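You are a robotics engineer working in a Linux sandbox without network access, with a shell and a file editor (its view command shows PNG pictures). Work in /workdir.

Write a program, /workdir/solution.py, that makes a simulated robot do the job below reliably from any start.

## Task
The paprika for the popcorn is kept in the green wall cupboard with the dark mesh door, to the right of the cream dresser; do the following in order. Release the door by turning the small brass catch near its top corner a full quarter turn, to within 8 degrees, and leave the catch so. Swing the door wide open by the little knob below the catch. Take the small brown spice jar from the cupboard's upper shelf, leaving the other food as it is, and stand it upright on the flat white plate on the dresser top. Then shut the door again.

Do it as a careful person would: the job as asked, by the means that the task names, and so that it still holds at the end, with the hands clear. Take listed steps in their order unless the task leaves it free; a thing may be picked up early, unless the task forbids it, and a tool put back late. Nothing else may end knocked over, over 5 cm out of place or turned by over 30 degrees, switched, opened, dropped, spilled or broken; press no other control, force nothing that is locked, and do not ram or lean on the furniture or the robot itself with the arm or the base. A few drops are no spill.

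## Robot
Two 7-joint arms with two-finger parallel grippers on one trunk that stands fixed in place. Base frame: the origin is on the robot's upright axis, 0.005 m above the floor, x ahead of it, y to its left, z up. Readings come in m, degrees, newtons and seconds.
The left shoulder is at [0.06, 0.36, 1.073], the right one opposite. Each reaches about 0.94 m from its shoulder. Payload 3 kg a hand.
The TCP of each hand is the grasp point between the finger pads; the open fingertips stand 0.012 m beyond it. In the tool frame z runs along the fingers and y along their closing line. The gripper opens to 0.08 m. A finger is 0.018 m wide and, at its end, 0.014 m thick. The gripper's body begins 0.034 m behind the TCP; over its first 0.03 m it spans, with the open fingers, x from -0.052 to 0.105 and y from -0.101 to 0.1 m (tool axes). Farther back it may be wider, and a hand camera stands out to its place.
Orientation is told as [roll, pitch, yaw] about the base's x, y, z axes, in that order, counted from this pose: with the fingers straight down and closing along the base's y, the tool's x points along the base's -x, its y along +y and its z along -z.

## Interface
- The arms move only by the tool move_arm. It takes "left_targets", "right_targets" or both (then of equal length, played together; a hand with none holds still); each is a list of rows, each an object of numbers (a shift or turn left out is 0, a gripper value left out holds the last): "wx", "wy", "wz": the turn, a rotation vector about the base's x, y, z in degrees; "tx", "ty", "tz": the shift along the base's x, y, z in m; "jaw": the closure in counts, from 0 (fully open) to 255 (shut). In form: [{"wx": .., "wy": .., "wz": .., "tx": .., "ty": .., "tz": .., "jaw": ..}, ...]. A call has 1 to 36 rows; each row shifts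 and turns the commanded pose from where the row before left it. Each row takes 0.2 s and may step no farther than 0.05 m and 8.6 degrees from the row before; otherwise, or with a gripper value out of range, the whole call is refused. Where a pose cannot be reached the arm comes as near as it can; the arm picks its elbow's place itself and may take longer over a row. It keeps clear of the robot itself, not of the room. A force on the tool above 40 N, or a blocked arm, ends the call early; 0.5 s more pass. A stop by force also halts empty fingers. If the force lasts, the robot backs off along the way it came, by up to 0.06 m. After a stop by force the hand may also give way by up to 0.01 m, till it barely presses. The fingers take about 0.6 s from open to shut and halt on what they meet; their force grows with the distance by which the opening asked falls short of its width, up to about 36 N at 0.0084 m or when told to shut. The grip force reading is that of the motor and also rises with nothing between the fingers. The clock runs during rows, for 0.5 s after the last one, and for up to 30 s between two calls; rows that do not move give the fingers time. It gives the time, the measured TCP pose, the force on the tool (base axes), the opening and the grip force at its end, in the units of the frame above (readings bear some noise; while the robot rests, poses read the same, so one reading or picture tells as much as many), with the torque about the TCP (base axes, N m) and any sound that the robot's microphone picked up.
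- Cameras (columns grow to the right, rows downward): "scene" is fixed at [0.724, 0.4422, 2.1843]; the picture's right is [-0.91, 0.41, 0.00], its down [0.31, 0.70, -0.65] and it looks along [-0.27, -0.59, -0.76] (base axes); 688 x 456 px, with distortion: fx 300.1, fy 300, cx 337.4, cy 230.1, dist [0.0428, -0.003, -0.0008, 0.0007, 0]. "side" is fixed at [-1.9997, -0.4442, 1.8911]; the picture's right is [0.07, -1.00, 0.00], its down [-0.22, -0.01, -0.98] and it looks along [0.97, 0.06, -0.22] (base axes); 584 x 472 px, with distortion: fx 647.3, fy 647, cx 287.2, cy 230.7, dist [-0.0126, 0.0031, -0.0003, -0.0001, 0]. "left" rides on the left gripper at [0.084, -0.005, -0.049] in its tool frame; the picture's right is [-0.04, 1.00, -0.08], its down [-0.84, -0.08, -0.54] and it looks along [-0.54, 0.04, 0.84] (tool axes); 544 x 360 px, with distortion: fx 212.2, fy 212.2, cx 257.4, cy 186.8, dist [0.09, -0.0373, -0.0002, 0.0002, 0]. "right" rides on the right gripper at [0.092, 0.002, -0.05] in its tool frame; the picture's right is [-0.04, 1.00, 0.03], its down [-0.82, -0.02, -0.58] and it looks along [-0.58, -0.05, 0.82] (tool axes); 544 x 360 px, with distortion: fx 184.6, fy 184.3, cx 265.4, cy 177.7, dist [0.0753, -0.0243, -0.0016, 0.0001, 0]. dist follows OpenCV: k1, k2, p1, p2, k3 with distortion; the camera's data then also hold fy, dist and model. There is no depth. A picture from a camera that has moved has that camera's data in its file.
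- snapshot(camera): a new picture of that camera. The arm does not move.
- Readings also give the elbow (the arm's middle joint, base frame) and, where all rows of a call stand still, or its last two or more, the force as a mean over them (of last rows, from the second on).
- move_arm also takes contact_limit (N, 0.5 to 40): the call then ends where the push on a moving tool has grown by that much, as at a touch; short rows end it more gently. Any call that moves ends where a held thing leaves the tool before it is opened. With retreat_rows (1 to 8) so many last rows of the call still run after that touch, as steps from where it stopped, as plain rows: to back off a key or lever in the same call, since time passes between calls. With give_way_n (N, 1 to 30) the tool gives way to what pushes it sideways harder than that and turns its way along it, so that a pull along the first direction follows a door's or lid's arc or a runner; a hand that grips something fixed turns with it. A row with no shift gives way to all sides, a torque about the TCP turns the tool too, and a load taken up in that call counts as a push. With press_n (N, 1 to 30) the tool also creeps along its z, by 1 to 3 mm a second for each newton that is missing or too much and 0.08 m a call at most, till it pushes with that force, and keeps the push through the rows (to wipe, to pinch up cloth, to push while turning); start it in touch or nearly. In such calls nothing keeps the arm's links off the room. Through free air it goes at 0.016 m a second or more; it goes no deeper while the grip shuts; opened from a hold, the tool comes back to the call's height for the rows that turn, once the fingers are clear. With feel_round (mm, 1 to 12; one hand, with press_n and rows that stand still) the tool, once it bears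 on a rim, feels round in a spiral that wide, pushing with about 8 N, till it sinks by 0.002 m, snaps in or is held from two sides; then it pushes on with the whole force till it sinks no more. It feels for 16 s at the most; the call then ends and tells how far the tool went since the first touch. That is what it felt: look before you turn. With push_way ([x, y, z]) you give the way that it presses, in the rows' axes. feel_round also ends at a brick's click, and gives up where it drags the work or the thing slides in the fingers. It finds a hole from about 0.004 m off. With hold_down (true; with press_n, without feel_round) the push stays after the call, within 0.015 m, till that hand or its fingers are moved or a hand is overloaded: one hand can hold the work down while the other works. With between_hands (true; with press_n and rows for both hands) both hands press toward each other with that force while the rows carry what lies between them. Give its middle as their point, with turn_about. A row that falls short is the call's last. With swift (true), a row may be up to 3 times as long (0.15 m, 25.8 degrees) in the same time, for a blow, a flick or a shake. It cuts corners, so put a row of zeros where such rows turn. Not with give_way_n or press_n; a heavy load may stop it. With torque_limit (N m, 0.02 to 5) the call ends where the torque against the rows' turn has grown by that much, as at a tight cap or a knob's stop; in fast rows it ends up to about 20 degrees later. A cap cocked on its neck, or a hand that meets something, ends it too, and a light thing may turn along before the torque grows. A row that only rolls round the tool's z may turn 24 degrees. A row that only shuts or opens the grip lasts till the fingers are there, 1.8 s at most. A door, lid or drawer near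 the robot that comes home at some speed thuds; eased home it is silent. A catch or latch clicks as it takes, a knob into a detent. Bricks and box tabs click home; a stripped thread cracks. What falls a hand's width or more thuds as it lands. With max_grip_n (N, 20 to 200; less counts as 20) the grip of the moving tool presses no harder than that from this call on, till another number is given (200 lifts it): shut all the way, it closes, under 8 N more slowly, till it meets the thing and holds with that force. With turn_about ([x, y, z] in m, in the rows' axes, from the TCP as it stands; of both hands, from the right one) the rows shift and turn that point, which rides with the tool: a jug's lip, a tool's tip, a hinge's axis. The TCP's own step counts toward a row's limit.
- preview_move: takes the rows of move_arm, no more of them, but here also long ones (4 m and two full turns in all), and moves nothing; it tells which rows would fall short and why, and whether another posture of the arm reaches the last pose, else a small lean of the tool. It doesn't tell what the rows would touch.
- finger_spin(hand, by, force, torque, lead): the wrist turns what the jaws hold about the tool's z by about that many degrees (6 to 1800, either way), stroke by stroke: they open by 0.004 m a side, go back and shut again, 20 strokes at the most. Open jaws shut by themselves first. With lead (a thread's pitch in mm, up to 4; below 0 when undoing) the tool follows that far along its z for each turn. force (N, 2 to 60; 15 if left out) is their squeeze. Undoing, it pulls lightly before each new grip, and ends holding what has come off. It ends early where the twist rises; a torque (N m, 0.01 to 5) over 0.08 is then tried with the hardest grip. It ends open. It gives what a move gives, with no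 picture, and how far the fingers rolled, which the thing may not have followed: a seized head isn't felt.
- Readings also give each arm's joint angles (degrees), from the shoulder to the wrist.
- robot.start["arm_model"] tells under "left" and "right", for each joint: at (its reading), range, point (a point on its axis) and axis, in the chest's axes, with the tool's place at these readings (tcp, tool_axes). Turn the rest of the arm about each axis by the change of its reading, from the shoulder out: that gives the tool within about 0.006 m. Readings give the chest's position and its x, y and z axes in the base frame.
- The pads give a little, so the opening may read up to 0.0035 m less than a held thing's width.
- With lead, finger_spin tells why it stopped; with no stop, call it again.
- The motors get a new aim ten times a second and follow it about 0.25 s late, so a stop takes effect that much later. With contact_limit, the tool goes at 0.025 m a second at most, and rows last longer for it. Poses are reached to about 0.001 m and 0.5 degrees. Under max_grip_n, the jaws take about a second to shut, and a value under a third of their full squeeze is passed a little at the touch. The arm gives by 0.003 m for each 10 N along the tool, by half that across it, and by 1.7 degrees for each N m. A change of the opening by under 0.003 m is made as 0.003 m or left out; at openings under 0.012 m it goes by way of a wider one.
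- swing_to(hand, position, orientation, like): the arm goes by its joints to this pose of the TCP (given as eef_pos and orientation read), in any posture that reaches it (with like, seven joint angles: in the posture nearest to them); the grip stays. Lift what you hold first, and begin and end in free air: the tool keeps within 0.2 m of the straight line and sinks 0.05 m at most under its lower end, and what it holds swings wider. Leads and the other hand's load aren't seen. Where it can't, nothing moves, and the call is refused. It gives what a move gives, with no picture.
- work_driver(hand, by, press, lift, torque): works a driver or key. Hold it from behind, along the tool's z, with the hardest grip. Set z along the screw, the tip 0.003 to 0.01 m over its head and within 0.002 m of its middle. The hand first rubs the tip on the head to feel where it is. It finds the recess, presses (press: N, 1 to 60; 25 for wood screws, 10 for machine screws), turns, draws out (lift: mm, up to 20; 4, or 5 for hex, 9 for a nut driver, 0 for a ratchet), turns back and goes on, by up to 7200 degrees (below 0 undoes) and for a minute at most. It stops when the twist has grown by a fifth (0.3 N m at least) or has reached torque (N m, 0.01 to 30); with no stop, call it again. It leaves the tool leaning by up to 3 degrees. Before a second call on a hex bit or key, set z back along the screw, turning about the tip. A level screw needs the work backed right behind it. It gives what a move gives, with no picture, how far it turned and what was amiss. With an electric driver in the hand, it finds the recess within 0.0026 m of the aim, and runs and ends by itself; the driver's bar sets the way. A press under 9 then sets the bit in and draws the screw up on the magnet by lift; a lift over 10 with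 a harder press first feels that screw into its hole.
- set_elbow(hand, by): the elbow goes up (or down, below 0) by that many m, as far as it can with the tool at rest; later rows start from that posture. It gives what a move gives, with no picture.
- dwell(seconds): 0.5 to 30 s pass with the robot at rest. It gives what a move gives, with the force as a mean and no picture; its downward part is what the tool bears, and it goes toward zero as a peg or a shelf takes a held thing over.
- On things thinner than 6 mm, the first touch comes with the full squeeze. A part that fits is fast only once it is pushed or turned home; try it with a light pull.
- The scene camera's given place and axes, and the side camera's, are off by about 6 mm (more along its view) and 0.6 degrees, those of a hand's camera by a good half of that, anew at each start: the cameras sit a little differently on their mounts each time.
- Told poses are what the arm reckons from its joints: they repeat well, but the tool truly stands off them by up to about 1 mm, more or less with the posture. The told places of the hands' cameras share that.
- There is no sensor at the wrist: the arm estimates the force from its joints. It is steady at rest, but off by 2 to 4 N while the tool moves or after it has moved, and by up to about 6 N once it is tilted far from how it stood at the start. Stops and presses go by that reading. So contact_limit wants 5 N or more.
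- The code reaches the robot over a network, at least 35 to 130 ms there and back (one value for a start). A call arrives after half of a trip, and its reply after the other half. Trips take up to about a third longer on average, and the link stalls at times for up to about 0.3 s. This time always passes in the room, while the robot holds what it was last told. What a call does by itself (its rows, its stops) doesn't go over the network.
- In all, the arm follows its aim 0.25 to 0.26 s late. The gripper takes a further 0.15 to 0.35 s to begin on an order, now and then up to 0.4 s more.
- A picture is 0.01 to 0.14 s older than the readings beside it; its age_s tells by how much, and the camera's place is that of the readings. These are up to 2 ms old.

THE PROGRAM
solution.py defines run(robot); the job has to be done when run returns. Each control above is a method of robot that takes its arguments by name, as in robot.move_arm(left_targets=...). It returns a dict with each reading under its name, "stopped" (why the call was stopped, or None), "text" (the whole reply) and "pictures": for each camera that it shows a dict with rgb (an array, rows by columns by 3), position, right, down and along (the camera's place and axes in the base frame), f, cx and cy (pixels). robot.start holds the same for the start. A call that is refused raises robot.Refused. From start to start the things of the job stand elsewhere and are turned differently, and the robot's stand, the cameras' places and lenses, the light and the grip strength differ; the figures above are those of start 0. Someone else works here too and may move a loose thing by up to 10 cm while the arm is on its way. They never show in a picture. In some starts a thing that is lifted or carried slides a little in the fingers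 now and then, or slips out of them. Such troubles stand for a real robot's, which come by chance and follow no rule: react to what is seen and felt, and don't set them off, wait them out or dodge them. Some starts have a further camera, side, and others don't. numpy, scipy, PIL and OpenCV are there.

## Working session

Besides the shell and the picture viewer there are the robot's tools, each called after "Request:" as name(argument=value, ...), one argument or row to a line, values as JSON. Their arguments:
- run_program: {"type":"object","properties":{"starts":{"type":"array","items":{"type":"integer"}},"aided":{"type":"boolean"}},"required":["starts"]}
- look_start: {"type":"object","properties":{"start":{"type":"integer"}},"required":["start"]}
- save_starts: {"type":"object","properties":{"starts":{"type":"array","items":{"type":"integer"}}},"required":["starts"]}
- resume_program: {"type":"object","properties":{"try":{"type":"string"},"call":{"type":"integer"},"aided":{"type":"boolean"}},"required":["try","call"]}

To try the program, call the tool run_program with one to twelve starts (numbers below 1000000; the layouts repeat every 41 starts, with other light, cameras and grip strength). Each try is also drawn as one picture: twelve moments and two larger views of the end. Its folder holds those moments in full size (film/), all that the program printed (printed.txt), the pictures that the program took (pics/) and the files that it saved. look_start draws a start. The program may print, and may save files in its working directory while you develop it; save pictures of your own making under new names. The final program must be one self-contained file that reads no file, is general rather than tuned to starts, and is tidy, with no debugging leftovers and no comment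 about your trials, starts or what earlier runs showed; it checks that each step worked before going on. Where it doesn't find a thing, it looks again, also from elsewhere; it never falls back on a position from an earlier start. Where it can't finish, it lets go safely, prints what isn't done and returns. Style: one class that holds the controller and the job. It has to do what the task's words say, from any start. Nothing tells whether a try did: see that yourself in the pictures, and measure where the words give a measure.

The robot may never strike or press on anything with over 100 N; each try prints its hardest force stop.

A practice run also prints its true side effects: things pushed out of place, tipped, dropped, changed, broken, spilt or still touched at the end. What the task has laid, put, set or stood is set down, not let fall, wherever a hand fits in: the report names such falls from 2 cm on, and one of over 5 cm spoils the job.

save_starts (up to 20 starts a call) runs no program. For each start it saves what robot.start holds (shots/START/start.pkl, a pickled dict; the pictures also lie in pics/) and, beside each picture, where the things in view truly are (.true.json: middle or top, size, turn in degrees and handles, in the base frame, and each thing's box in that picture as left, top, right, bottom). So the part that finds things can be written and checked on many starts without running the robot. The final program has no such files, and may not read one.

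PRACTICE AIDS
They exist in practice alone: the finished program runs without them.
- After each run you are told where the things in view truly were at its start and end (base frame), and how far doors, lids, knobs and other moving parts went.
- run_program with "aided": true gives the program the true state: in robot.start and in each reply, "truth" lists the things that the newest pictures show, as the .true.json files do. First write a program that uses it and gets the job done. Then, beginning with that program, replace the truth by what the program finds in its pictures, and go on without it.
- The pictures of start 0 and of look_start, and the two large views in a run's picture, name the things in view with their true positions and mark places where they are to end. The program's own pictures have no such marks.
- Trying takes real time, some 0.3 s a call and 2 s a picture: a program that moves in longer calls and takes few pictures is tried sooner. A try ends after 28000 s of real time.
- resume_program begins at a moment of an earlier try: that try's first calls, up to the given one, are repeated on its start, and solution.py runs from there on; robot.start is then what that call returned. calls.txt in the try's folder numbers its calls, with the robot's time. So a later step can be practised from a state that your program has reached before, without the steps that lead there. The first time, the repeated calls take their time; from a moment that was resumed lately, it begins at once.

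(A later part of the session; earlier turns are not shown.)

View /workdir/v/a.png

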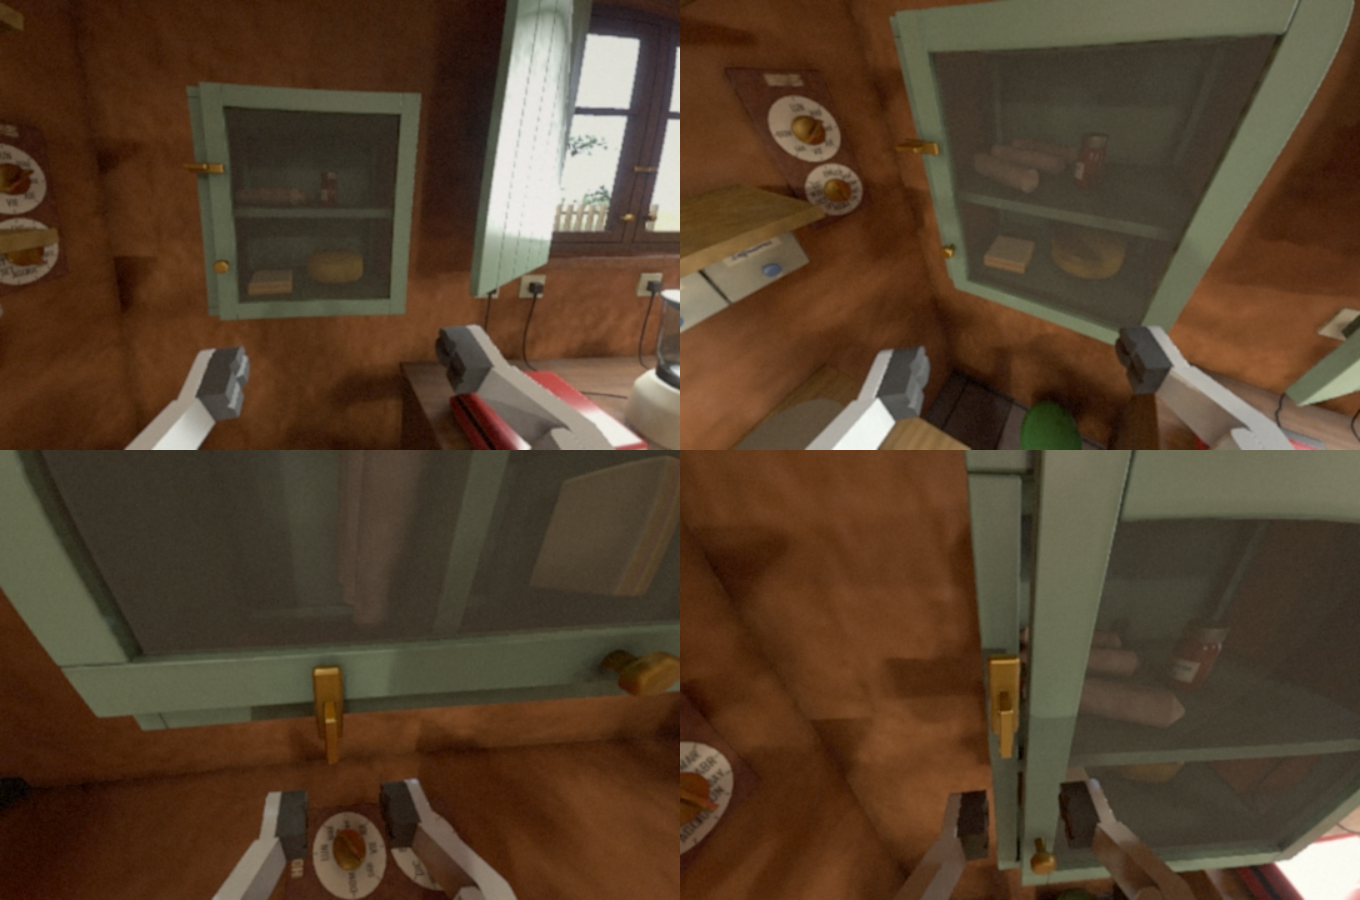

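```bash
cd /workdir && ls && wc -l src/*.py && cat fin.sh mk.sh && cat src/a_head.py src/b_pic.py
```

```text
arm.py
chk.py
col.py
ct.py
ct2.py
dev.py
dr.py
dr2.py
drift.pkl
e1.py
elb.npy
elb2.npy
fake.py
fin.sh
final_v1.py
final_v2.py
final_v3.py
hl.sh
kin.py
lay.pkl
lay.py
mk.sh
mont.py
nr.py
o1.txt
o2.txt
off.py
p1.py
p2.py
p3.py
p4.py
p5.py
p6.py
p7.py
p8.py
p9.py
pics
pr.sh
pv.py
q1.py
q10.py
q11.py
q12.py
q13.py
q14.py
q15.py
q16.py
q17.py
q18.py
q19.py
q2.py
q20.py
q21.py
q22.py
q23.py
q24.py
q25.py
q26.py
q27.py
q28.py
q29.py
q3.py
q30.py
q31.py
q32.py
q33.py
q34.py
q35.py
q36.py
q37.py
q38.py
q39.py
q4.py
q40.py
q5.py
q6.py
q7.py
q8.py
q9.py
room.py
runs
shots
sm.sh
sn.py
solution.py
src
src_bak8
st1.py
st2.py
st3.py
st4.py
st5.py
st6.py
st7.py
start0
sub.py
t1.py
t2.py
tab.py
tab2.py
v
xbase.py
  235 src/a_head.py
  132 src/b_pic.py
  238 src/c_ctrl.py
  160 src/d_route.py
  138 src/e_door.py
  308 src/f_jar.py
  275 src/g_see.py
   21 src/x_dev.py
   23 src/x_log.py
   17 src/x_t1.py
   15 src/x_t10.py
   14 src/x_t11.py
   30 src/x_t2.py
   10 src/x_t3.py
   22 src/x_t4.py
   31 src/x_t5.py
    2 src/x_t6.py
   21 src/x_t7.py
   15 src/x_t8.py
    7 src/x_t9.py
    4 src/z_run.py
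 1718 total
cat src/a_head.py src/b_pic.py src/c_ctrl.py src/d_route.py src/g_see.py src/e_door.py src/f_jar.py src/z_run.py > solution.py; python chk.py
cat src/a_head.py src/b_pic.py src/c_ctrl.py src/d_route.py src/g_see.py src/e_door.py src/f_jar.py src/x_log.py src/x_dev.py src/$1.py > solution.py
"""Fetch the spice jar from the mesh-door wall cupboard and stand it on the plate.

The right arm does the job and its hand camera finds the things. The open door stands
just in front of the shoulder, so every move is checked on a model of the whole arm.

Cupboard frame: origin at the foot of the door's hinge, x along the shut door, y out
into the room, z up. Lengths are in m, joint angles in rad, other angles in degrees.
"""
import cv2
import numpy as np
from scipy import ndimage, optimize, special
from scipy.spatial.transform import Rotation

# The arm: (offset, length, twist sign) per joint, and how readings map to these angles.
SHOULDER = np.array([0.06, -0.36, 1.073])
LINKS = [(0, 0, 0), (0, 0, -1), (0, .316, 1), (.0825, 0, 1), (-.0825, .384, -1), (0, 0, 1), (.088, 0, 1)]
JOINT_SIGN = np.array([1, 1, 1, -1, 1, -1, 1.0])
JOINT_ZERO = np.radians([0, 0, 0, 0, 0, 180, 180])
JOINT_REACH = np.array([.6, .6, .45, .45, .22, .24, .12])    # m of sweep for each rad
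TOOL_LENGTH = 0.207
ELBOW_STEP, ELBOW_SLACK = 0.09, 0.005                        # set_elbow's steps, and how near it has to come
LEAST_LIFT = 0.025                                           # m of rise for each rad, for set_elbow to be sure
MOUNT_PLAY = np.array([.004, .004, .005, .006, .006, .006])  # how far the hand's camera may sit off
MISHAPS = "leant on", "was blocked", "passed its limit", "left the tool", "thud", "crash"
FINGERS_DOWN = np.diag([-1.0, 1.0, -1.0])
UP = np.array([0, 0, 1.0])
RED, YELLOW = np.array([1, -1, 0.0]), np.array([1, 0, -1.0])  # hues, as mixes of the colours' logarithms

# The arm's bulk as capsules: (frame, one end, other end, radius). Frame 7 is the tool's.
BULK = [
    (0, (0, 0, 0), (0, -.078, 0), .057), (0, (0, -.02, -.07), (0, 0, -.16), .07),
    (1, (0, 0, 0), (0, -.2, 0), .063), (1, (0, 0, .08), (0, -.15, .012), .057),
    (2, (0, 0, -.11), (0, 0, -.07), .058), (2, (.02, .003, -.055), (.0825, .01, 0), .056),
    (2, (.02, .016, -.075), (.0825, .062, 0), .056),
    (3, (0, 0, .01), (-.0625, .055, .003), .056), (3, (0, 0, .062), (-.0625, .078, .016), .056),
    (3, (-.0825, .07, 0), (-.0825, .11, 0), .056),
    (4, (0, 0, -.245), (0, 0, -.215), .056), (4, (0, .025, -.2), (0, .045, -.18), .048),
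    (4, (.012, .07, -.15), (.016, .098, -.03), .029), (4, (-.012, .07, -.15), (-.016, .098, -.03), .029),
    (4, (0, .055, 0), (0, .083, 0), .051),
    (5, (0, 0, -.025), (0, 0, .01), .049), (5, (.03, 0, .01), (.06, 0, .008), .048),
    (5, (.045, .022, 0), (.045, .022, 0), .045), (5, (.088, .044, 0), (.088, -.07, 0), .045),
    (7, (0, -.04, -.125), (0, -.072, -.123), .026),
    (7, (-.009, -.089, -.046), (-.009, .089, -.046), .013), (7, (.009, -.089, -.046), (.009, .089, -.046), .013),
    (7, (0, -.04, -.08), (0, .04, -.08), .028),
    (7, (0, -.092, -.06), (0, -.093, -.094), .012), (7, (0, .092, -.06), (0, .093, -.094), .012),
    (7, (0, -.062, -.076), (0, -.082, -.08), .024), (7, (0, .062, -.076), (0, .08, -.08), .024),
    (7, (-.041, -.011, -.055), (-.041, .011, -.055), .013), (7, (-.041, -.011, -.071), (-.041, .011, -.071), .013),
    (7, (.04, 0, -.09), (.065, 0, -.078), .01), (7, (.09, -.008, -.065), (.09, .008, -.065), .019),
]
# One shut finger as balls (x, y, z, radius) in the tool frame.
FINGER = np.array([[-.003, .008, .005, .009], [.003, .008, .005, .009], [0, .009, -.006, .01],
                   [0, .012, -.018, .012], [0, .015, -.03, .014]])

# The robot's own stand, mast, head and left arm, as boxes in the base frame.
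ROBOT_BOXES = np.array([
    [[-.26, -.52, .00], [.18, .52, .75]], [[-.25, -.08, .70], [-.10, .08, 1.6]],
    [[-.23, -.14, 1.47], [-.05, .07, 1.62]], [[-.02, .23, .70], [.20, .49, 1.52]],
    [[.20, .23, 1.29], [.63, .49, 1.60]]])

# Until the cupboard is found, the arm keeps out of this space ahead and to the right.
UNSEEN_BOXES = np.array([[[-1, -2, 0], [2, -.66, 3]], [[.72, -2, 0], [2, 2, 3]], [[.35, -2, 0], [2, 2, 1.12]]])

# The cupboard and its fittings, in the cupboard frame.
DOOR_WIDTH, DOOR_HEIGHT, DOOR_THICK = 0.392, 0.44, 0.018
DOOR_WIDE = 105
KNOB = np.array([0.372, 0.021, 0.12])
KNOB_BACK = 0.05
CATCH = np.array([0.407, 0.021, 0.30])
CATCH_DONE = 83
SHELF_TOP = 0.228
DOOR_BOX = np.array([[[0, -DOOR_THICK, 0], [DOOR_WIDTH, 0, DOOR_HEIGHT]]])
KNOB_BOX = np.array([[[.36, 0, .108], [.384, .027, .132]]])
CATCH_BOX = np.array([[[.395, -.02, .29], [.42, .032, .346]]])
CASE_BOXES = np.array([
    [[-.002, -.052, 0], [.025, -.02, .44]], [[-.002, -.32, 0], [.011, -.02, .44]],
    [[.39, -.052, 0], [.42, -.02, .44]], [[.404, -.32, 0], [.42, -.02, .44]],
    [[0, -.32, .423], [.42, -.02, .442]], [[0, -.32, .213], [.42, -.02, SHELF_TOP]],
    [[0, -.32, -.002], [.42, -.02, .12]], [[-2, -.6, -1.3], [1, -.29, 2]]])
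# Edges as (start, end, way into the green): the shut door's outline, its mesh's, and the post beside it.
DOOR_EDGES = np.array([
    [[-.0007, -.001, .02], [-.0007, -.001, .42], [1, 0, 0]], [[.02, -.001, .001], [.37, -.001, .001], [0, 0, 1]],
    [[.02, -.001, .4395], [.37, -.001, .4395], [0, 0, -1]], [[.392, -.001, .02], [.392, -.001, .42], [-1, 0, 0]]])
MESH_EDGES = np.array([
    [[.037, 0, .05], [.037, 0, .39], [-1, 0, 0]], [[.355, 0, .05], [.355, 0, .39], [1, 0, 0]],
    [[.05, 0, .037], [.342, 0, .037], [0, 0, -1]], [[.05, 0, .403], [.342, 0, .403], [0, 0, 1]]])
POST_EDGE = np.array([[.4193, -.021, .02], [.4193, -.021, .42], [-1, 0, 0]])
# The sides and the end of the catch's bar, on its front face, from the middle of the catch.
CATCH_EDGES = np.array([
    [[-.022, -.01, .0078], [-.043, -.01, .0078], [0, 0, -1]],
    [[-.022, -.01, -.0078], [-.043, -.01, -.0078], [0, 0, 1]],
    [[-.0462, -.01, -.006], [-.0462, -.01, .006], [1, 0, 0]]])
CATCH_THICK = 0.008
SHELF_CELL = 0.005
SHELF_GRID = np.mgrid[0:83, 0:59].transpose(1, 2, 0) * [SHELF_CELL, -SHELF_CELL]
FOOD_RADIUS = 0.023
JAR_RADII, JAR_HEIGHT = np.array([0.018, 0.024]), 3.7       # the height is in radii
PLATE_RANGE = [0.28, 0.66, -0.323, 0.108], [0.68, 1.05, -0.317, 0.119]    # the rim's middle and radius
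PLATE_DEPTH = 0.016
JAR_MATCH, PLATE_MATCH = 0.5, 0.55
# Kinds of grasp, the best first: how far the hand may be askew (a sine), aside of the jar's axis,
# short of it and up the jar (a share of its height), and how much room round the arm is enough.
GRASPS = [(0.02, 2e-4, 0.005, 0.66, 0.012), (0.1, 0.005, 0.005, 0.66, 0.009), (0.3, 0.005, 0.005, 0.66, 0.005),
          (0.3, 0.012, 0.006, 0.75, 0.004), (0.5, 0.013, 0.005, 0.75, 0.003), (0.5, 0.016, 0.007, 0.8, 0)]
PAD_SKEW = 0.1                                               # the pads soon square up a jar that is more askew
SHELF_RANGE = [0.02, -0.28], [0.4, -0.025]

# Places for the hand's camera, as (eye, target): the first ones in the base frame, the rest in the cupboard's.
DRAWN_IN = np.array([0.25, -0.53, 1.3])
WALL_VIEWS = np.array([[[.46, -.34, 1.44], [.46, -.8, 1.36]], [[.36, -.26, 1.5], [.38, -.8, 1.36]],
                       [[.56, -.26, 1.4], [.56, -.8, 1.34]], [[.46, -.42, 1.44], [.46, -.8, 1.38]]])
DOOR_VIEW = np.array([[.12, .28, .38], [.24, 0, .18]])
SWING_VIEWS = np.array([[[.2, .55, .25], [.25, .1, .15]], [[-.2, .45, .55], [.05, .3, .2]],
                        [[.05, .65, .3], [.1, .2, .15]]])
SHELF_VIEWS = np.array([[[.3, .15, .39], [.22, -.15, .22]], [[.16, .14, .39], [.16, -.15, .22]],
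                        [[.24, .08, .39], [.18, -.17, .22]], [[.13, .09, .37], [.2, -.17, .22]],
                        [[.27, .2, .37], [.2, -.15, .22]]])
CATCH_VIEW = np.array([[.36, .19, .33], [.39, 0, .25]])

# Space that the arm keeps out of, in the cupboard frame: wall shelves, the dresser and
# what stands on it, the worktop, the window shutter and the sideboard.
ROOM_BOXES = np.array([
    [[.575, .06, .07], [.9, 2, .30]], [[.565, .06, .43], [.9, 2, .75]], [[.77, -.4, -1.3], [.9, 2, 2]],
    [[.28, .13, -1.3], [.9, 1.05, -.338]], [[.15, 1.04, -1.3], [.9, 2, -.29]],
    [[.38, .19, -.4], [.64, .45, -.125]], [[.32, .45, -.4], [.52, .655, -.26]],
    [[.545, .45, -.4], [.76, .88, -.06]], [[-.55, -.3, .04], [-.04, .03, .9]],
    [[-1.5, -.3, -1.3], [-.02, .2, -.2]], [[-1.5, -.3, -.3], [-.55, .15, .06]]])


def unit(v):
    v = np.asarray(v, float)
    return v / np.linalg.norm(v, axis=-1, keepdims=True)


def turn(axis, degrees):
    """Rotation matrix about 'x', 'y' or 'z'; a stack of them for an array of angles."""
    vector = np.asarray(degrees, float)[..., None] * np.eye(3)["xyz".index(axis)]
    return Rotation.from_rotvec(vector, degrees=True).as_matrix()


def axes_of(z, x):
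    """Orthonormal axes with this z, and x as near to the given one as can be."""
    y, z = np.broadcast_arrays(unit(np.cross(z, x)), unit(z))
    return np.stack([np.cross(y, z), y, z], -1)


def turn_between(start, end):
    return Rotation.from_matrix(end @ np.swapaxes(start, -1, -2)).as_rotvec()


def box_distance(points, boxes):
    """Signed distance from each point to the nearest of some axis-aligned boxes."""
    x, y, z = (np.ascontiguousarray(points[..., k]) for k in range(3))
    nearest = np.full(x.shape, np.inf)
    for middle, half in zip(boxes.mean(1), (boxes[:, 1] - boxes[:, 0]) / 2):
        a, b, c = (np.abs(v - m) - h for v, m, h in zip((x, y, z), middle, half))
        outside = np.sqrt(np.maximum(a, 0) ** 2 + np.maximum(b, 0) ** 2 + np.maximum(c, 0) ** 2)
        nearest = np.minimum(nearest, outside + np.minimum(np.maximum(np.maximum(a, b), c), 0))
    return nearest


def arm_frames(q):
    """Origins (n, 8, 3) and axes (n, 8, 3, 3) of the seven joints and the tool."""
    q = np.atleast_2d(q) * JOINT_SIGN + JOINT_ZERO
    origins, axes = np.empty((len(q), 8, 3)), np.empty((len(q), 8, 3, 3))
    point, (x, y, z) = SHOULDER, np.eye(3)
    for k, (offset, length, twist) in enumerate(LINKS):
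        if twist:
            y, z = twist * z, -twist * y
        point = point + offset * x + length * z
        cos, sin = np.cos(q[:, k:k + 1]), np.sin(q[:, k:k + 1])
        x, y = cos * x + sin * y, cos * y - sin * x
        origins[:, k], axes[:, k, :, 0], axes[:, k, :, 1], axes[:, k, :, 2] = point, x, y, z
    origins[:, 7], axes[:, 7] = point + TOOL_LENGTH * z, axes[:, 6]
    return origins, axes


def tool_poses(q):
    origins, axes = arm_frames(q)
    return origins[:, 7], axes[:, 7]


def jacobian(origins, axes):
    joints = axes[:, :7, :, 2] * JOINT_SIGN[:, None]
    return np.concatenate([np.cross(joints, origins[:, 7:] - origins[:, :7]), joints], 2).transpose(0, 2, 1)


def self_motion(q):
    """For each posture: the joint motion that leaves the tool at rest, how fast it lifts
    the elbow, and how far the arm is from a singularity."""
    origins, axes = arm_frames(q)
    _, gains, directions = np.linalg.svd(jacobian(origins, axes))
    lift = np.cross(axes[:, :3, :, 2], origins[:, 3:4] - origins[:, :3])[..., 2]
    return directions[:, -1], (lift * directions[:, -1, :3]).sum(1), gains[:, -1]


def sweep(change):
    """About how far the arm's parts move for a change of the joints."""
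    return np.linalg.norm(change * JOINT_REACH, axis=-1)


def chain_of_balls(start, end, radius):
    """Rows of (x, y, z, radius) that fill a capsule."""
    count = int(np.ceil(np.linalg.norm(np.subtract(end, start)) / np.sqrt(0.02 * radius))) + 1
    return np.c_[np.linspace(start, end, count), np.full(count, radius)]


def cylinder_distance(points, jar):
    """Signed distance from points to a jar (x, y, radius, height) that stands on the shelf."""
    aside = np.linalg.norm(points[..., :2] - jar[:2], axis=-1) - jar[2]
    above = points[..., 2] - SHELF_TOP - jar[3]
    return np.hypot(np.maximum(aside, 0), np.maximum(above, 0)) + np.minimum(np.maximum(aside, above), 0)


def least(terms, count, bound):
    """Minimise the first column of terms(rows of unknowns) from zero on, keeping the others positive."""
    def slopes(x):
        key = x.tobytes()
        if key not in known:
            values = terms(np.vstack([x, x + 1e-5 * np.eye(count)]))
            known[key] = values[0], (values[1:] - values[0]).T / 1e-5
        return known[key]

    known = {}
    rule = {"type": "ineq", "fun": lambda x: slopes(x)[0][1:], "jac": lambda x: slopes(x)[1][1:]}
    optimize.minimize(lambda x: 10 * slopes(x)[0][0], np.zeros(count), jac=lambda x: 10 * slopes(x)[1][0],
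                      method="SLSQP", bounds=[(-bound, bound)] * count, constraints=rule,
                      options={"maxiter": 60, "ftol": 2e-5})
    best = min(known, key=lambda key: known[key][0][0] - 5 * min(0, known[key][0][1:].min()))
    return np.frombuffer(best), known[best][0][0] if known[best][0][1:].min() > -1e-3 else np.inf


def crowding(distances, enough):
    """A smooth cost for the least of each row of distances: flat where that is enough, steep where it is tight."""
    tight = special.logsumexp(-distances / 0.002, axis=1)
    return 0.002 * (np.logaddexp(tight, -enough / 0.002) + 4 * np.logaddexp(tight, -3))


# A view is a picture's dict with its colours as floats and its camera's axes as a matrix.

def project(view, points):
    """Pixels of base-frame points, and whether each lies in the picture."""
    local = (points - view["position"]) @ view["axes"]
    x, y = np.moveaxis(local[..., :2] / np.maximum(local[..., 2:], 1e-4), -1, 0)
    k1, k2, p1, p2, k3 = view["dist"]
    r = x * x + y * y
    bulge = 1 + r * (k1 + r * (k2 + r * k3))
    u = view["cx"] + view["f"] * (x * bulge + 2 * p1 * x * y + p2 * (r + 2 * x * x))
    v = view["cy"] + view["fy"] * (y * bulge + 2 * p2 * x * y + p1 * (r + 2 * y * y))
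    rows, columns = view["rgb"].shape[:2]
    unfolded = (r < 12) & (1 + r * (3 * k1 + 5 * k2 * r) > 0.3)
    return np.stack([u, v], -1), unfolded & (u > 2) & (v > 2) & (u < columns - 3) & (v < rows - 3)


def past_hand(view, points):
    """Whether the camera sees each point past its own hand's fingers and palm."""
    clear = np.ones(points.shape[:-1], bool)
    if "hand" not in view:
        return clear
    position, rotation, gap = view["hand"]
    eye, local = (view["position"] - position) @ rotation, (points - position) @ rotation
    for face in (0.012, -0.012):
        share = (eye[0] - face) / np.maximum(eye[0] - local[..., 0], 1e-6)
        _, y, z = np.moveaxis(eye + share[..., None] * (local - eye), -1, 0)
        out = np.abs(y) - gap / 2
        finger = (z < 0.016) & (out > -0.003) & (out < 0.028 - 0.6 * z)
        clear &= (share > 1) | ~(finger | (z < -0.022))
    return clear


def sample(image, pixels):
    """An image's values between its pixels."""
    u, v = (np.clip(pixels[..., k], 0, image.shape[1 - k] - 1.001) for k in (0, 1))
    column, row = u.astype(int), v.astype(int)
    u, v = (u - column)[..., None], (v - row)[..., None]
    return ((image[row, column] * (1 - u) + image[row, column + 1] * u) * (1 - v)
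            + (image[row + 1, column] * (1 - u) + image[row + 1, column + 1] * u) * v)


def colours(view, points):
    """Logarithms of red, green and blue at points, and whether the camera sees each."""
    pixels, seen = project(view, points)
    return sample(view["log"], pixels), seen & past_hand(view, points)


def steps(view, outline, width):
    """The change of colour from outside an outline to inside, so many pixels each way; 0 where unseen.

    An outline is its points, its direction at each, and roughly the way out.
    """
    points, tangents, outward = outline
    rays = points - view["position"]
    across = unit(np.cross(tangents, rays)) * np.linalg.norm(rays, axis=-1, keepdims=True) * width / view["f"]
    across *= np.sign((across * outward).sum(-1, keepdims=True))
    (inner, outer), seen = colours(view, np.array([points - across, points + across]))
    return (inner - outer) * seen.all(0)[..., None]


def soft(values, scale=0.25):
    return values / np.hypot(values, scale)


def straight_edges(edges, origin, axes):
    """The outline of a part's straight edges, for each of many turns of the part."""
    start, end, inward = np.moveaxis(edges[:, :, None], 1, 0)
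    local = np.broadcast_arrays(start + np.linspace(0, 1, 20)[:, None] * (end - start), end - start, -inward)
    points, tangents, outward = np.einsum("nij,okj->onki", axes, np.reshape(local, (3, -1, 3)))
    return origin + points, tangents, outward


def circle(centre, first, second, angles):
    """The outline of circles, given by two radii at right angles, at these angles in rad."""
    cos, sin = np.cos(angles)[..., None], np.sin(angles)[..., None]
    outward = cos * first[..., None, :] + sin * second[..., None, :]
    tangents = cos * second[..., None, :] - sin * first[..., None, :]
    return np.array(np.broadcast_arrays(centre[..., None, :] + outward, tangents, outward))


def jar_outlines(view, foot, axis, radius):
    """For jars with these feet, axes and radii: the outlines of the body, the lid's lower edge and its top."""
    axis, radius = np.broadcast_to(axis, foot.shape), np.reshape(radius, (-1, 1))
    aside = np.cross(axis, view["position"] - foot)
    limb = np.arccos(np.minimum(radius / np.linalg.norm(aside, axis=1, keepdims=True), 0.9))
    aside, up = unit(aside) * radius, axis * radius * JAR_HEIGHT
    front = np.cross(aside, axis)
    flanks = np.concatenate([circle(foot + level * up, 0.96 * front, 0.96 * aside, limb * [-1, 1])
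                             for level in np.linspace(0.1, 0.68, 6)], 2)
    flanks[1] = axis[:, None]
    bottom = circle(foot + 0.02 * up, 0.93 * front, 0.93 * aside, limb * np.linspace(-0.8, 0.8, 7))
    collar = circle(foot + 0.8 * up, 0.89 * front, 0.89 * aside, limb * np.linspace(-0.7, 0.7, 7))
    collar[2] *= -1
    lid = circle(foot + up, 0.885 * front, 0.885 * aside, np.linspace(-3, 3, 20))
    return np.concatenate([flanks, bottom], 2), collar, lid


def jar_match(view, foot, radius):
    """How well upright jars on these feet match a view: a red body under a grey lid."""
    body, collar, lid = (steps(view, outline, 1.5) for outline in jar_outlines(view, foot, UP, radius))
    redder = soft(np.hstack([body, collar]) @ RED)
    return (redder.mean(1) + soft(np.linalg.norm(np.hstack([body, collar, lid]), axis=2), 0.6).mean(1)) / 2


def jar_redness(view, foot, radius):
    """How much redder than their surroundings upright jars on these feet would be in a view."""
    aside = unit(np.cross(UP, view["position"] - foot)) * np.reshape(radius, (-1, 1))
    levels = [foot + np.multiply.outer(level * JAR_HEIGHT * radius, UP) for level in (0.08, 0.3, 0.5, 0.62, 0.72)]
    on = np.hstack([circle(level, np.cross(aside, UP), aside, np.linspace(-0.7, 0.7, 4))[0] for level in levels])
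    off = np.stack([level + side * aside for level in levels for side in (-1.5, 1.5)], 1)
    (inner, seen), (outer, _) = colours(view, on), colours(view, off)
    return ((inner @ RED - 0.7 * (outer @ RED).mean(1, keepdims=True)) * seen).mean(1)


def find_edge(view, line, inward, reach):
    """Where the green paint ends, across a line of points, looking so many pixels each way.

    Gives the pixels found, the line's normals there, and each point's weight.
    """
    pixels, seen = project(view, line)
    along = unit(np.gradient(pixels, axis=0) + 1e-9)
    normals = along[:, ::-1] * [1, -1]
    normals *= np.sign(((project(view, line + 0.002 * inward)[0] - pixels) * normals).sum(1))[:, None]
    offsets = np.arange(-reach, reach + 0.01, 0.1)
    across = pixels[:, None] + offsets[:, None] * normals[:, None]
    profile = np.mean([sample(view["rgb"], across + k * along[:, None]) for k in range(-3, 4)], 0) @ [-0.5, 1, 0]
    slope = ndimage.gaussian_filter1d(profile, 8, axis=1, order=1, mode="nearest")
    best = slope.argmax(1)
    seen &= past_hand(view, line) & (best > 4) & (best < len(offsets) - 5)
    return pixels + offsets[best, None] * normals, normals, seen * np.clip(slope.max(1) / 0.3, 0, 1)
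```

```bash
cd /workdir && cat src/g_see.py src/e_door.py
```

```text
    # ---------------------------------------------------------------- looking

    def look(self, camera="right"):
        view = dict(self.robot.snapshot(camera=camera)["pictures"][camera])
        view.setdefault("fy", view["f"])
        view.setdefault("dist", np.zeros(5))
        view["rgb"] = np.asarray(view["rgb"], np.float32)
        view["log"] = np.log(cv2.GaussianBlur(view["rgb"], (0, 0), 0.8) + 4)
        view["told"] = np.array(view["position"]), np.column_stack([view["right"], view["down"], view["along"]])
        if camera in ("left", "right"):
            view["hand"] = *self.pose(camera), self.reading[camera + "_finger_gap"]
        return self.mounted(view, self.mount if camera == "right" else np.zeros(6))

    @staticmethod
    def mounted(view, mount):
        """The view with its camera shifted and turned on its bracket by so much."""
        position, axes = view["told"]
        return {**view, "position": position + axes @ mount[:3],
                "axes": axes @ Rotation.from_rotvec(mount[3:]).as_matrix()}

    def look_from(self, eye, target, up=(0, 0, 1)):
        """Bring the hand's camera to a place and look at another. Gives a list of one view, or of none."""
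        heading = axes_of(target - eye, up) @ turn("z", 90) @ self.camera[1].T
        rotation = axes_of(heading[:, 2], heading[:, 0])
        return [self.look()] if self.go_to(eye - rotation @ self.camera[0], rotation) else []

    def best_of(self, score, low, high, count):
        """The row of numbers between low and high that scores best, and its score."""
        rows = self.rng.uniform(low, high, (count, len(low)))
        scores = np.concatenate([score(part) for part in np.array_split(rows, count // 1000 + 1)])
        for spread in np.geomspace(0.05, 0.002, 25):
            best = np.argsort(-scores)[:30]
            first, second, third = rows[self.rng.choice(best, (3, 120))]
            jitter = self.rng.normal(0, spread, first.shape) * np.subtract(high, low)
            young = np.clip(first + self.rng.random((120, 1)) * (jitter + second - third), low, high)
            rows, scores = np.vstack([rows[best], young]), np.r_[scores[best], score(young)]
        return rows[scores.argmax()], scores.max()

    # ---------------------------------------------------------------- finding the cupboard

    def spot_door(self, view):
        """Search a view for the shut door: a green frame, lighter than its mesh and than the wall."""
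        edges = np.array([*DOOR_EDGES[:3], POST_EDGE, *MESH_EDGES])
        pairs = np.linspace(edges[:, 0], edges[:, 1], 10, axis=1) + np.multiply.outer([0.011, -0.011], edges[:, 2:])

        def score(places):
            points = np.einsum("nij,pekj->pekni", turn("z", places[:, 3]), pairs) + places[:, :3]
            pixels, seen = project(view, points)
            change = np.subtract(*sample(view["log"], pixels))
            greener, lighter = -change @ RED, change[..., 1]
            step = np.vstack([np.minimum(greener, lighter + 0.3)[:4], lighter[4:]])
            return (np.tanh(step / 0.25) * seen.all(0)).mean((0, 1))

        return self.best_of(score, [-0.05, -1.05, 1.12, -20], [0.6, -0.6, 1.28, 20], 30000)

    def fit_cupboard(self, views):
        """Fit the cupboard's place, and how the camera sits on its bracket, to the shut door's edges.

        Gives the share of the edges' points that agree with the fit.
        """
        def misses(x):
            shifted = [self.mounted(view, x[4:]) for view in views]
            found = [(project(shifted[k], x[:3] + line @ turn("z", x[3]).T)[0] - pixels) * normals * weight[:, None]
                     for k, line, pixels, normals, weight in edges]
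            return np.vstack(found).sum(1)

        def residuals(x):
            miss = misses(x)
            return np.r_[miss / (1 + (miss / (0.15 * reach)) ** 2) ** 0.4, x[4:] / MOUNT_PLAY]

        fit = np.r_[self.hinge, np.degrees(np.arctan2(self.axes[1, 0], self.axes[0, 0])), self.mount]
        for reach in (12, 6, 3):
            edges = []
            for k, view in enumerate(self.mounted(view, self.mount) for view in views):
                eye = self.to_cupboard(view["position"])
                post_shows = np.cross(DOOR_EDGES[3, 0] - eye, POST_EDGE[0] - eye)[2] > 0
                for start, end, inward in (*DOOR_EDGES[:3], POST_EDGE if post_shows else DOOR_EDGES[3]):
                    if (eye - start) @ inward > 0:
                        line = np.linspace(start, end, 40)
                        edges.append((k, line, *find_edge(view, self.to_base(line), self.axes @ inward, reach)))
            fit = optimize.least_squares(residuals, fit, x_scale="jac", max_nfev=12).x
            self.hinge, self.axes, self.mount = fit[:3], turn("z", fit[3]), fit[4:]
        used = np.concatenate([edge[-1] for edge in edges]) > 0.5
        return np.sum(used & (np.abs(misses(fit)) < 1)) / max(used.sum(), 100)

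    def refit_cupboard(self, view):
        """Add a view of the shut door to the fit, if it agrees. Gives that view with the camera as now fitted."""
        before = self.hinge, self.axes, self.mount
        if self.fit_cupboard([*self.door_views, view]) > 0.75:
            self.door_views.append(view)
        else:
            self.hinge, self.axes, self.mount = before
        return self.mounted(view, self.mount)

    def find_cupboard(self):
        """Look at the wall to the right until the door is found, and confirmed from nearer by."""
        position, rotation = self.pose()
        self.play([(np.maximum(position, DRAWN_IN), rotation)])
        for eye, target in WALL_VIEWS:
            self.hinge, self.mount = None, np.zeros(6)
            self.door_views = self.look_from(eye, target)
            place, match = self.spot_door(*self.door_views) if self.door_views else (None, 0)
            if match < 0.7:
                continue
            self.hinge, self.axes = place[:3], turn("z", place[3])
            if self.fit_cupboard(self.door_views) > 0.6:
                self.door_views += self.look_from(*self.to_base(DOOR_VIEW))
                if self.fit_cupboard(self.door_views) > 0.6:
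                    return
        self.hinge = None
        raise RuntimeError("the cupboard wasn't found")

    def catch_angle(self, view):
        """The angle at which both sides and the end of the brass bar show best in a view, and how well."""
        angles = np.arange(-10, 101)
        points, along, outward = straight_edges(CATCH_EDGES, self.to_base(CATCH), self.axes @ turn("y", angles))
        side_shows = ((view["position"] - points) * outward).sum(2, keepdims=True) > 0
        outline = points - side_shows * CATCH_THICK * self.axes[:, 1], along, outward
        width = 0.003 * view["f"] / np.linalg.norm(self.to_base(CATCH) - view["position"])
        sides = soft(steps(view, outline, width).std(2), 0.15).reshape(len(angles), 3, -1).mean(2)
        match = sides.prod(1) ** (1 / 3)
        return angles[match.argmax()], match.max()

    def door_angle(self, view):
        """The angle at which the door's knob and outline match a view best, and how well.

        The hinge may lie a little off its fitted place.
        """
        angles, out, up = np.mgrid[-1:107:0.3, -0.006:0.0061:0.0015, -0.004:0.0041:0.002].reshape(3, -1)
        door = self.axes @ turn("z", angles)
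        hinge = self.hinge + out[:, None] * door[..., 0] + np.outer(up, UP)
        rim = circle(hinge + door @ KNOB, 0.013 * door[..., 0], 0.013 * door[..., 2], np.linspace(-3, 3, 20))
        greener = soft(-steps(view, straight_edges(DOOR_EDGES[1:], hinge[:, None], door), 3) @ RED)
        match = soft(steps(view, rim, 3) @ YELLOW).mean(1) + greener.sum(1) / np.maximum((greener != 0).sum(1), 20)
        return angles[match.argmax()], match.max() / 2

    def see_door(self, view, tolerance=3.0):
        """Check the door's angle in a view, or else from elsewhere. Tells whether it stands as was thought."""
        angle, match = self.door_angle(view)
        if match > 0.4 and abs(angle - self.door) < tolerance:
            return True
        for eye, target in SWING_VIEWS:
            if match > 0.4:
                break
            for view in self.look_from(*self.to_base([eye, target])):
                angle, match = self.door_angle(view)
        if match <= 0.4:
            raise RuntimeError("the door wasn't found")
        if abs(angle - self.door) >= tolerance:
            self.door = np.clip(angle, 0, DOOR_WIDE)
        return False

    # ---------------------------------------------------------------- finding the jar, the food and the plate

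    def spot_jar(self, views, low, high, level):
        """Search a level patch of the cupboard frame for the upright jar. Gives (x, y, radius) or None."""
        def redness(rows):
            feet = self.to_base(np.c_[rows, np.full(len(rows), level)])
            return np.mean([jar_redness(view, feet, JAR_RADII.mean()) for view in views], 0)

        place, red = self.best_of(redness, low, high, 4000)
        jar, match = self.fit_jar(views, place, level)
        return jar if red > 0.2 and match > JAR_MATCH else None

    def fit_jar(self, views, near, level):
        """The (x, y, radius) with which the upright jar's outline matches best near a place, and how well."""
        def match(rows):
            feet = self.to_base(np.c_[rows[:, :2], np.full(len(rows), level)])
            return np.mean([jar_match(view, feet, rows[:, 2]) for view in views], 0)

        return self.best_of(match, [*(near - 0.015), JAR_RADII[0]], [*(near + 0.015), JAR_RADII[1]], 2000)

    def map_food(self, views):
        """Note the shelf's cells on which a ball as thick as a sausage shows no green in any view."""
        cells = np.dstack([SHELF_GRID, np.full(SHELF_GRID.shape[:2], SHELF_TOP)])
        ball = np.array([[0, 0, 0], [0, 0, .02], [-.014, 0, .02], [.014, 0, .02], [0, -.008, .032]])
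        points = cells + ball[:, None, None]
        taken, judged = np.abs(cells[..., 0] - 0.208) < 0.172, np.zeros(cells.shape[:2], bool)
        back_wall = self.to_base(np.linspace([0.08, -0.29, 0.33], [0.34, -0.29, 0.37], 40))
        for view in views:
            eye = self.to_cupboard(view["position"])
            rays = eye + np.multiply.outer(np.linspace(0.3, 1.4, 50), points - eye)
            colour, seen = colours({**view, "log": cv2.GaussianBlur(view["log"], (0, 0), 1.0)}, self.to_base(points))
            seen &= cylinder_distance(rays, self.jar).min(0) > 0.004
            taken &= (~seen | (colour @ RED > np.median(colours(view, back_wall)[0] @ RED) + 0.18)).all(0)
            judged |= seen.all(0)
        taken = ndimage.binary_opening(taken & judged, np.ones((3, 2)))
        self.food = ndimage.distance_transform_edt(~taken) * SHELF_CELL if taken.any() else np.ones(taken.shape)

    def survey_shelf(self):
        """Find the jar and the other food on the upper shelf, in two views from different places."""
        views = []
        for eye, target in SHELF_VIEWS:
            views += self.look_from(*self.to_base([eye, target]))
            jar = self.spot_jar(views[-2:], *SHELF_RANGE, SHELF_TOP) if len(views) > 1 else None
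            if jar is not None:
                self.jar = np.r_[jar, JAR_HEIGHT * jar[2]]
                self.map_food(views[-2:])
                return
        raise RuntimeError("no jar stands on the upper shelf")

    def see_jar(self):
        """Look at the jar again, and note its place if all of it shows. Tells whether it is still about there."""
        view = self.look()
        shown = project(view, self.jar_foot() + np.outer(np.linspace(0, 1.1, 8), self.jar[3] * UP))[1].mean()
        jar, match = self.fit_jar([view], self.jar[:2], SHELF_TOP)
        there = match >= shown * JAR_MATCH and (shown < 1 or np.abs(jar[:2] - self.jar[:2]).max() < 0.013)
        if not there:
            jar = self.spot_jar([view], *SHELF_RANGE, SHELF_TOP)
        if jar is not None and (shown == 1 or not there):
            self.jar = np.r_[jar, JAR_HEIGHT * jar[2]]
        return there

    def jar_foot(self):
        return self.to_base(np.r_[self.jar[:2], SHELF_TOP])

    def fit_held_jar(self, view):
        """How the jar has slid and swung between the pads, by its lid. Gives its foot, its axis and the match."""
        def seats(rows):
            axis = Rotation.from_rotvec(rows[:, 2:] @ np.eye(3)[1:], degrees=True).apply(self.held[1])
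            return (ahead + rows[:, :1]) * np.cross(axis, [0, 1, 0]) - rows[:, 1:2] * axis, axis

        def match(rows):
            foot, axis = seats(rows)
            rim, _, outward = jar_outlines(view, position + foot @ rotation.T, axis @ rotation.T, self.jar_size[0])[2]
            (top, *sides), _ = colours(view, rim + np.multiply.outer([-0.3, -0.14, -0.06, 0.02], outward))
            deep, inner, outer = soft(np.linalg.norm(sides - top, axis=-1), 0.4)
            return (outer - np.maximum(deep, inner)).mean(1) - 0.1 * ((rows / [0.006, 1, 60, 30]) ** 2).sum(1)

        position, rotation, _ = view["hand"]
        ahead = self.held[0] @ np.cross(self.held[1], [0, 1, 0])
        best, score = self.best_of(match, [-0.008, 0.02, -30, -18], [0.008, 0.075, 30, 18], 12000)
        foot, axis = seats(best[None])
        return foot[0], axis[0], score

    def arm_mask(self, view):
        """An image that is 1 where the right arm or its load hides the room from a camera."""
        points, radii = self.bulk(self.joints())
        pixels, _ = project(view, points[0])
        depths = (points[0] - view["position"]) @ view["axes"][:, 2]
        mask = np.zeros((*view["rgb"].shape[:2], 1), np.uint8)
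        for k in np.flatnonzero(depths > 0.5 * np.linalg.norm(points[0] - view["position"], axis=1) + radii / 2):
            cv2.circle(mask, pixels[k].astype(int).tolist(), int(1.15 * view["f"] * radii[k] / depths[k]), 1, -1)
        return mask

    def spot_plate(self, view):
        """Search a view for the plate, a white disc on the wooden top. Gives its floor's middle and the match."""
        def match(rows):
            radii = rows[:, 3:]
            rim, _, outward = circle(self.to_base(rows[:, :3]), radii * [1, 0, 0], radii * [0, 1, 0],
                                     np.linspace(-3.08, 3.08, 48))
            (middle, inner, outer), seen = colours(view, rim + np.multiply.outer([-0.2, -0.06, 0.04], outward))
            seen = seen.all(0) & (sample(hidden, project(view, rim - 0.1 * outward)[0])[..., 0] < 0.5)
            whiter = outer @ YELLOW - np.maximum(inner @ YELLOW, middle @ YELLOW)
            return (soft(whiter) * seen).sum(1) / np.maximum(seen.sum(1), 24)

        hidden = self.arm_mask(view)
        plate, score = self.best_of(match, *PLATE_RANGE, 6000)
        return self.to_base(plate[:3] - [0, 0, PLATE_DEPTH]), score

    def find_plate(self):
        """The middle of the plate's floor, or None.

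        The hands' cameras place it best. The scene camera is set right by them, and stands in where they see little.
        """
        near, (afar, afar_match) = map(self.spot_plate, [self.look("left"), self.look("scene")])
        if near[1] < PLATE_MATCH:
            near = max(near, self.spot_plate(self.look()), key=lambda sight: sight[1])
        found, match = near
        if match < min(PLATE_MATCH, afar_match):
            found, match = afar - self.scene_error, afar_match
        elif afar_match > 0.45 and np.linalg.norm(afar - found) < 0.06:
            self.scene_error = afar - found
        return found if match > 0.38 else None

    # ---------------------------------------------------------------- the catch

    def release_door(self, angle=0.0):
        """Turn the catch, thought to stand at this angle, until it is seen at the quarter turn."""
        for _ in range(4):
            angle = self.turn_catch(angle)
            if angle >= CATCH_DONE:
                return
        raise RuntimeError("the catch didn't come to the quarter turn")

    def see_catch(self):
        angle, match = self.catch_angle(self.refit_cupboard(self.look()))
        if match < 0.6:
            pose = self.pose()
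            for view in self.look_from(*self.to_base(CATCH_VIEW)):
                angle, match = self.catch_angle(self.refit_cupboard(view))
            if match < 0.6 or not self.go_to(*pose):
                raise RuntimeError("the catch wasn't found")
        return min(max(angle, 0), 90)

    def turn_catch(self, angle):
        """Pinch the catch's fin and roll it from this angle to its stop. Gives the angle seen at the end.

        Where the catch is far, the hand leans towards the shoulder.
        """
        nearer = unit((self.to_cupboard(SHOULDER) - CATCH) * [1, 0, 1])
        along_fin = turn("y", np.linspace(angle, 92, 10)) @ [-1, 0, 0]

        def move(choices):
            arc = self.to_base(CATCH + [0, 0.006 + 0.012 * np.sin(np.radians(lean)), 0] + 0.014 * along_fin)
            pointing = unit([0, -1, 0] - np.tan(np.radians(lean)) * nearer)
            rolls = [self.axes @ axes_of(pointing, np.copysign(1, choices) * way) for way in along_fin]
            back = -0.05 * self.axes @ pointing
            poses = [(arc[0] + back, rolls[0]), *zip(arc, rolls), (arc[-1] + back, rolls[-1])]
            return poses, [{"working": True}] * len(poses)

        self.set_gap(0.03)
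        for lean in range(0, 31, 3):
            choices, q, _, room = self.rehearse(move, [-1], [1], 3, 0.025)
            if room[:, -1].max(initial=0) > 0.02:
                break
        best = self.best_postures(q, room[:, -1], 0.04)
        choice = choices[best[self.travel(q[best])]]
        seen = self.see_catch()
        if abs(seen - angle) > 10 or seen >= CATCH_DONE:
            return seen
        (poses, _), led_home = move(choice), False
        if self.approach(poses[:2]):
            self.set_gap(0)
            led_home = 0.003 < self.gap() < 0.02 and self.play(poses[2:-1], degrees=4) and 0.003 < self.gap() < 0.015
            self.set_gap(0.03)
        self.shift(poses[0][0] - poses[1][0])
        seen = self.see_catch()
        return 90 if led_home and seen > 75 else seen

    def approach(self, poses):
        """Creep up to a grip. A touch just short of it does no harm, and the hand eases off it."""
        if self.play(poses, 0.01, contact_limit=12):
            return True
        return np.linalg.norm(self.aim[0] - poses[-1][0]) < 0.006 and self.shift(-0.002 * self.aim[1][:, 2])

    # ---------------------------------------------------------------- the door

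    def knob_pose(self, angle, grip, back=0.0):
        """The tool's pose on the knob with the door at this angle, or so far back from it.

        A grip is the roll about the knob's axis, the hand's lean, and the lean of the way back.
        """
        rolled = self.axes @ turn("z", angle) @ turn("y", grip[..., 0])
        rotation = rolled @ turn("z", -grip[..., 1]) @ axes_of([0, -1, 0], [-1, 0, 0])
        away = (rolled @ turn("z", -grip[..., 2]))[..., 1] if angle > 45 else -rotation[..., 2]
        return self.to_base(turn("z", angle) @ KNOB) + back * away, rotation

    def plan_stroke(self, target):
        """Postures just before the knob, their grips, and how far to the target one stroke takes the door."""
        def move(grips):
            return ([self.knob_pose(angle, grips, back) for angle, back in steps],
                    [{"door": angle, "working": back < KNOB_BACK} for angle, back in steps])

        for share, needed in ((1, 0.025), (0.96, 0.02), (0.9, 0.02), (0.6, 0.015), (0.3, 0.0)):
            end = self.door + share * (target - self.door)
            narrow, wide = sorted((self.door, end))
            steps = [(a, 0) for a in np.linspace(wide, narrow, int((wide - narrow) / 4) + 2)]
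            steps = [(wide, KNOB_BACK), (wide, KNOB_BACK / 2), *steps, (narrow, KNOB_BACK / 2), (narrow, KNOB_BACK)]
            grips, first, last, room = self.rehearse(move, [-190, 0, -50], [10, 45, 80], 10, 0.033)
            if room[:, -1].max(initial=0) > needed:
                break
        q = last if target > self.door else first
        best = self.best_postures(q, room[:, -1], 0.04)
        return q[best], grips[best], end

    def stroke_door(self, target):
        """Take the knob and swing the door as far towards the target as one grip allows."""
        self.set_gap(0.055)
        q, grips, end = self.plan_stroke(target)
        grip = grips[self.travel(q)]
        if not self.see_door(self.look() if self.door else self.refit_cupboard(self.look())):
            return
        led = False
        if self.approach([self.knob_pose(self.door, grip, back) for back in (KNOB_BACK, 0)]):
            self.set_gap(0)
            led = 0.018 < self.gap() < 0.03 and self.swing_knob(grip, end)
            self.set_gap(0.055)
        self.shift(self.knob_pose(self.door, grip, KNOB_BACK)[0] - self.knob_pose(self.door, grip)[0])
        self.see_door(self.look(), 3.0 if led else 0.5)

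    def swing_knob(self, grip, end):
        """Lead the gripped knob along its arc. Tells whether it stayed in the fingers.

        The door is eased up to its stop at either end.
        """
        last = np.clip(end, 4, DOOR_WIDE - 2)
        angles = np.linspace(self.door, last, int(abs(last - self.door) / 2) + 2)[1:]
        legs = [(leg, {}) for leg in np.array_split(angles, len(angles) // 9 + 1)]
        if end < 1:
            legs.append(([2, 0, -1.5], {"step": 0.003, "contact_limit": 18}))
        elif end > DOOR_WIDE - 1:
            legs.append(([DOOR_WIDE + 1.2], {"step": 0.002, "contact_limit": 10}))
        for leg, options in legs:
            moved = self.play([self.knob_pose(angle, grip) for angle in leg], **options)
            if self.gap() < 0.015:
                return False
            x, y, _ = self.to_cupboard(self.pose()[0])
            angle = np.degrees(np.arctan2(y, x) - np.arctan2(KNOB[1], KNOB[0]))
            home = end < 1 and (not moved or "click" in self.reading["text"])
            self.door = 0.0 if angle < (2 if home else 0) else min(angle, DOOR_WIDE)
            if not moved:
                break
        return True

    def swing_door(self, target, tolerance):
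        for _ in range(6):
            if abs(self.door - target) < tolerance:
                return
            self.stroke_door(target)
        if abs(self.door - target) >= tolerance:
            raise RuntimeError(f"the door stays at {self.door:.0f} degrees")
```

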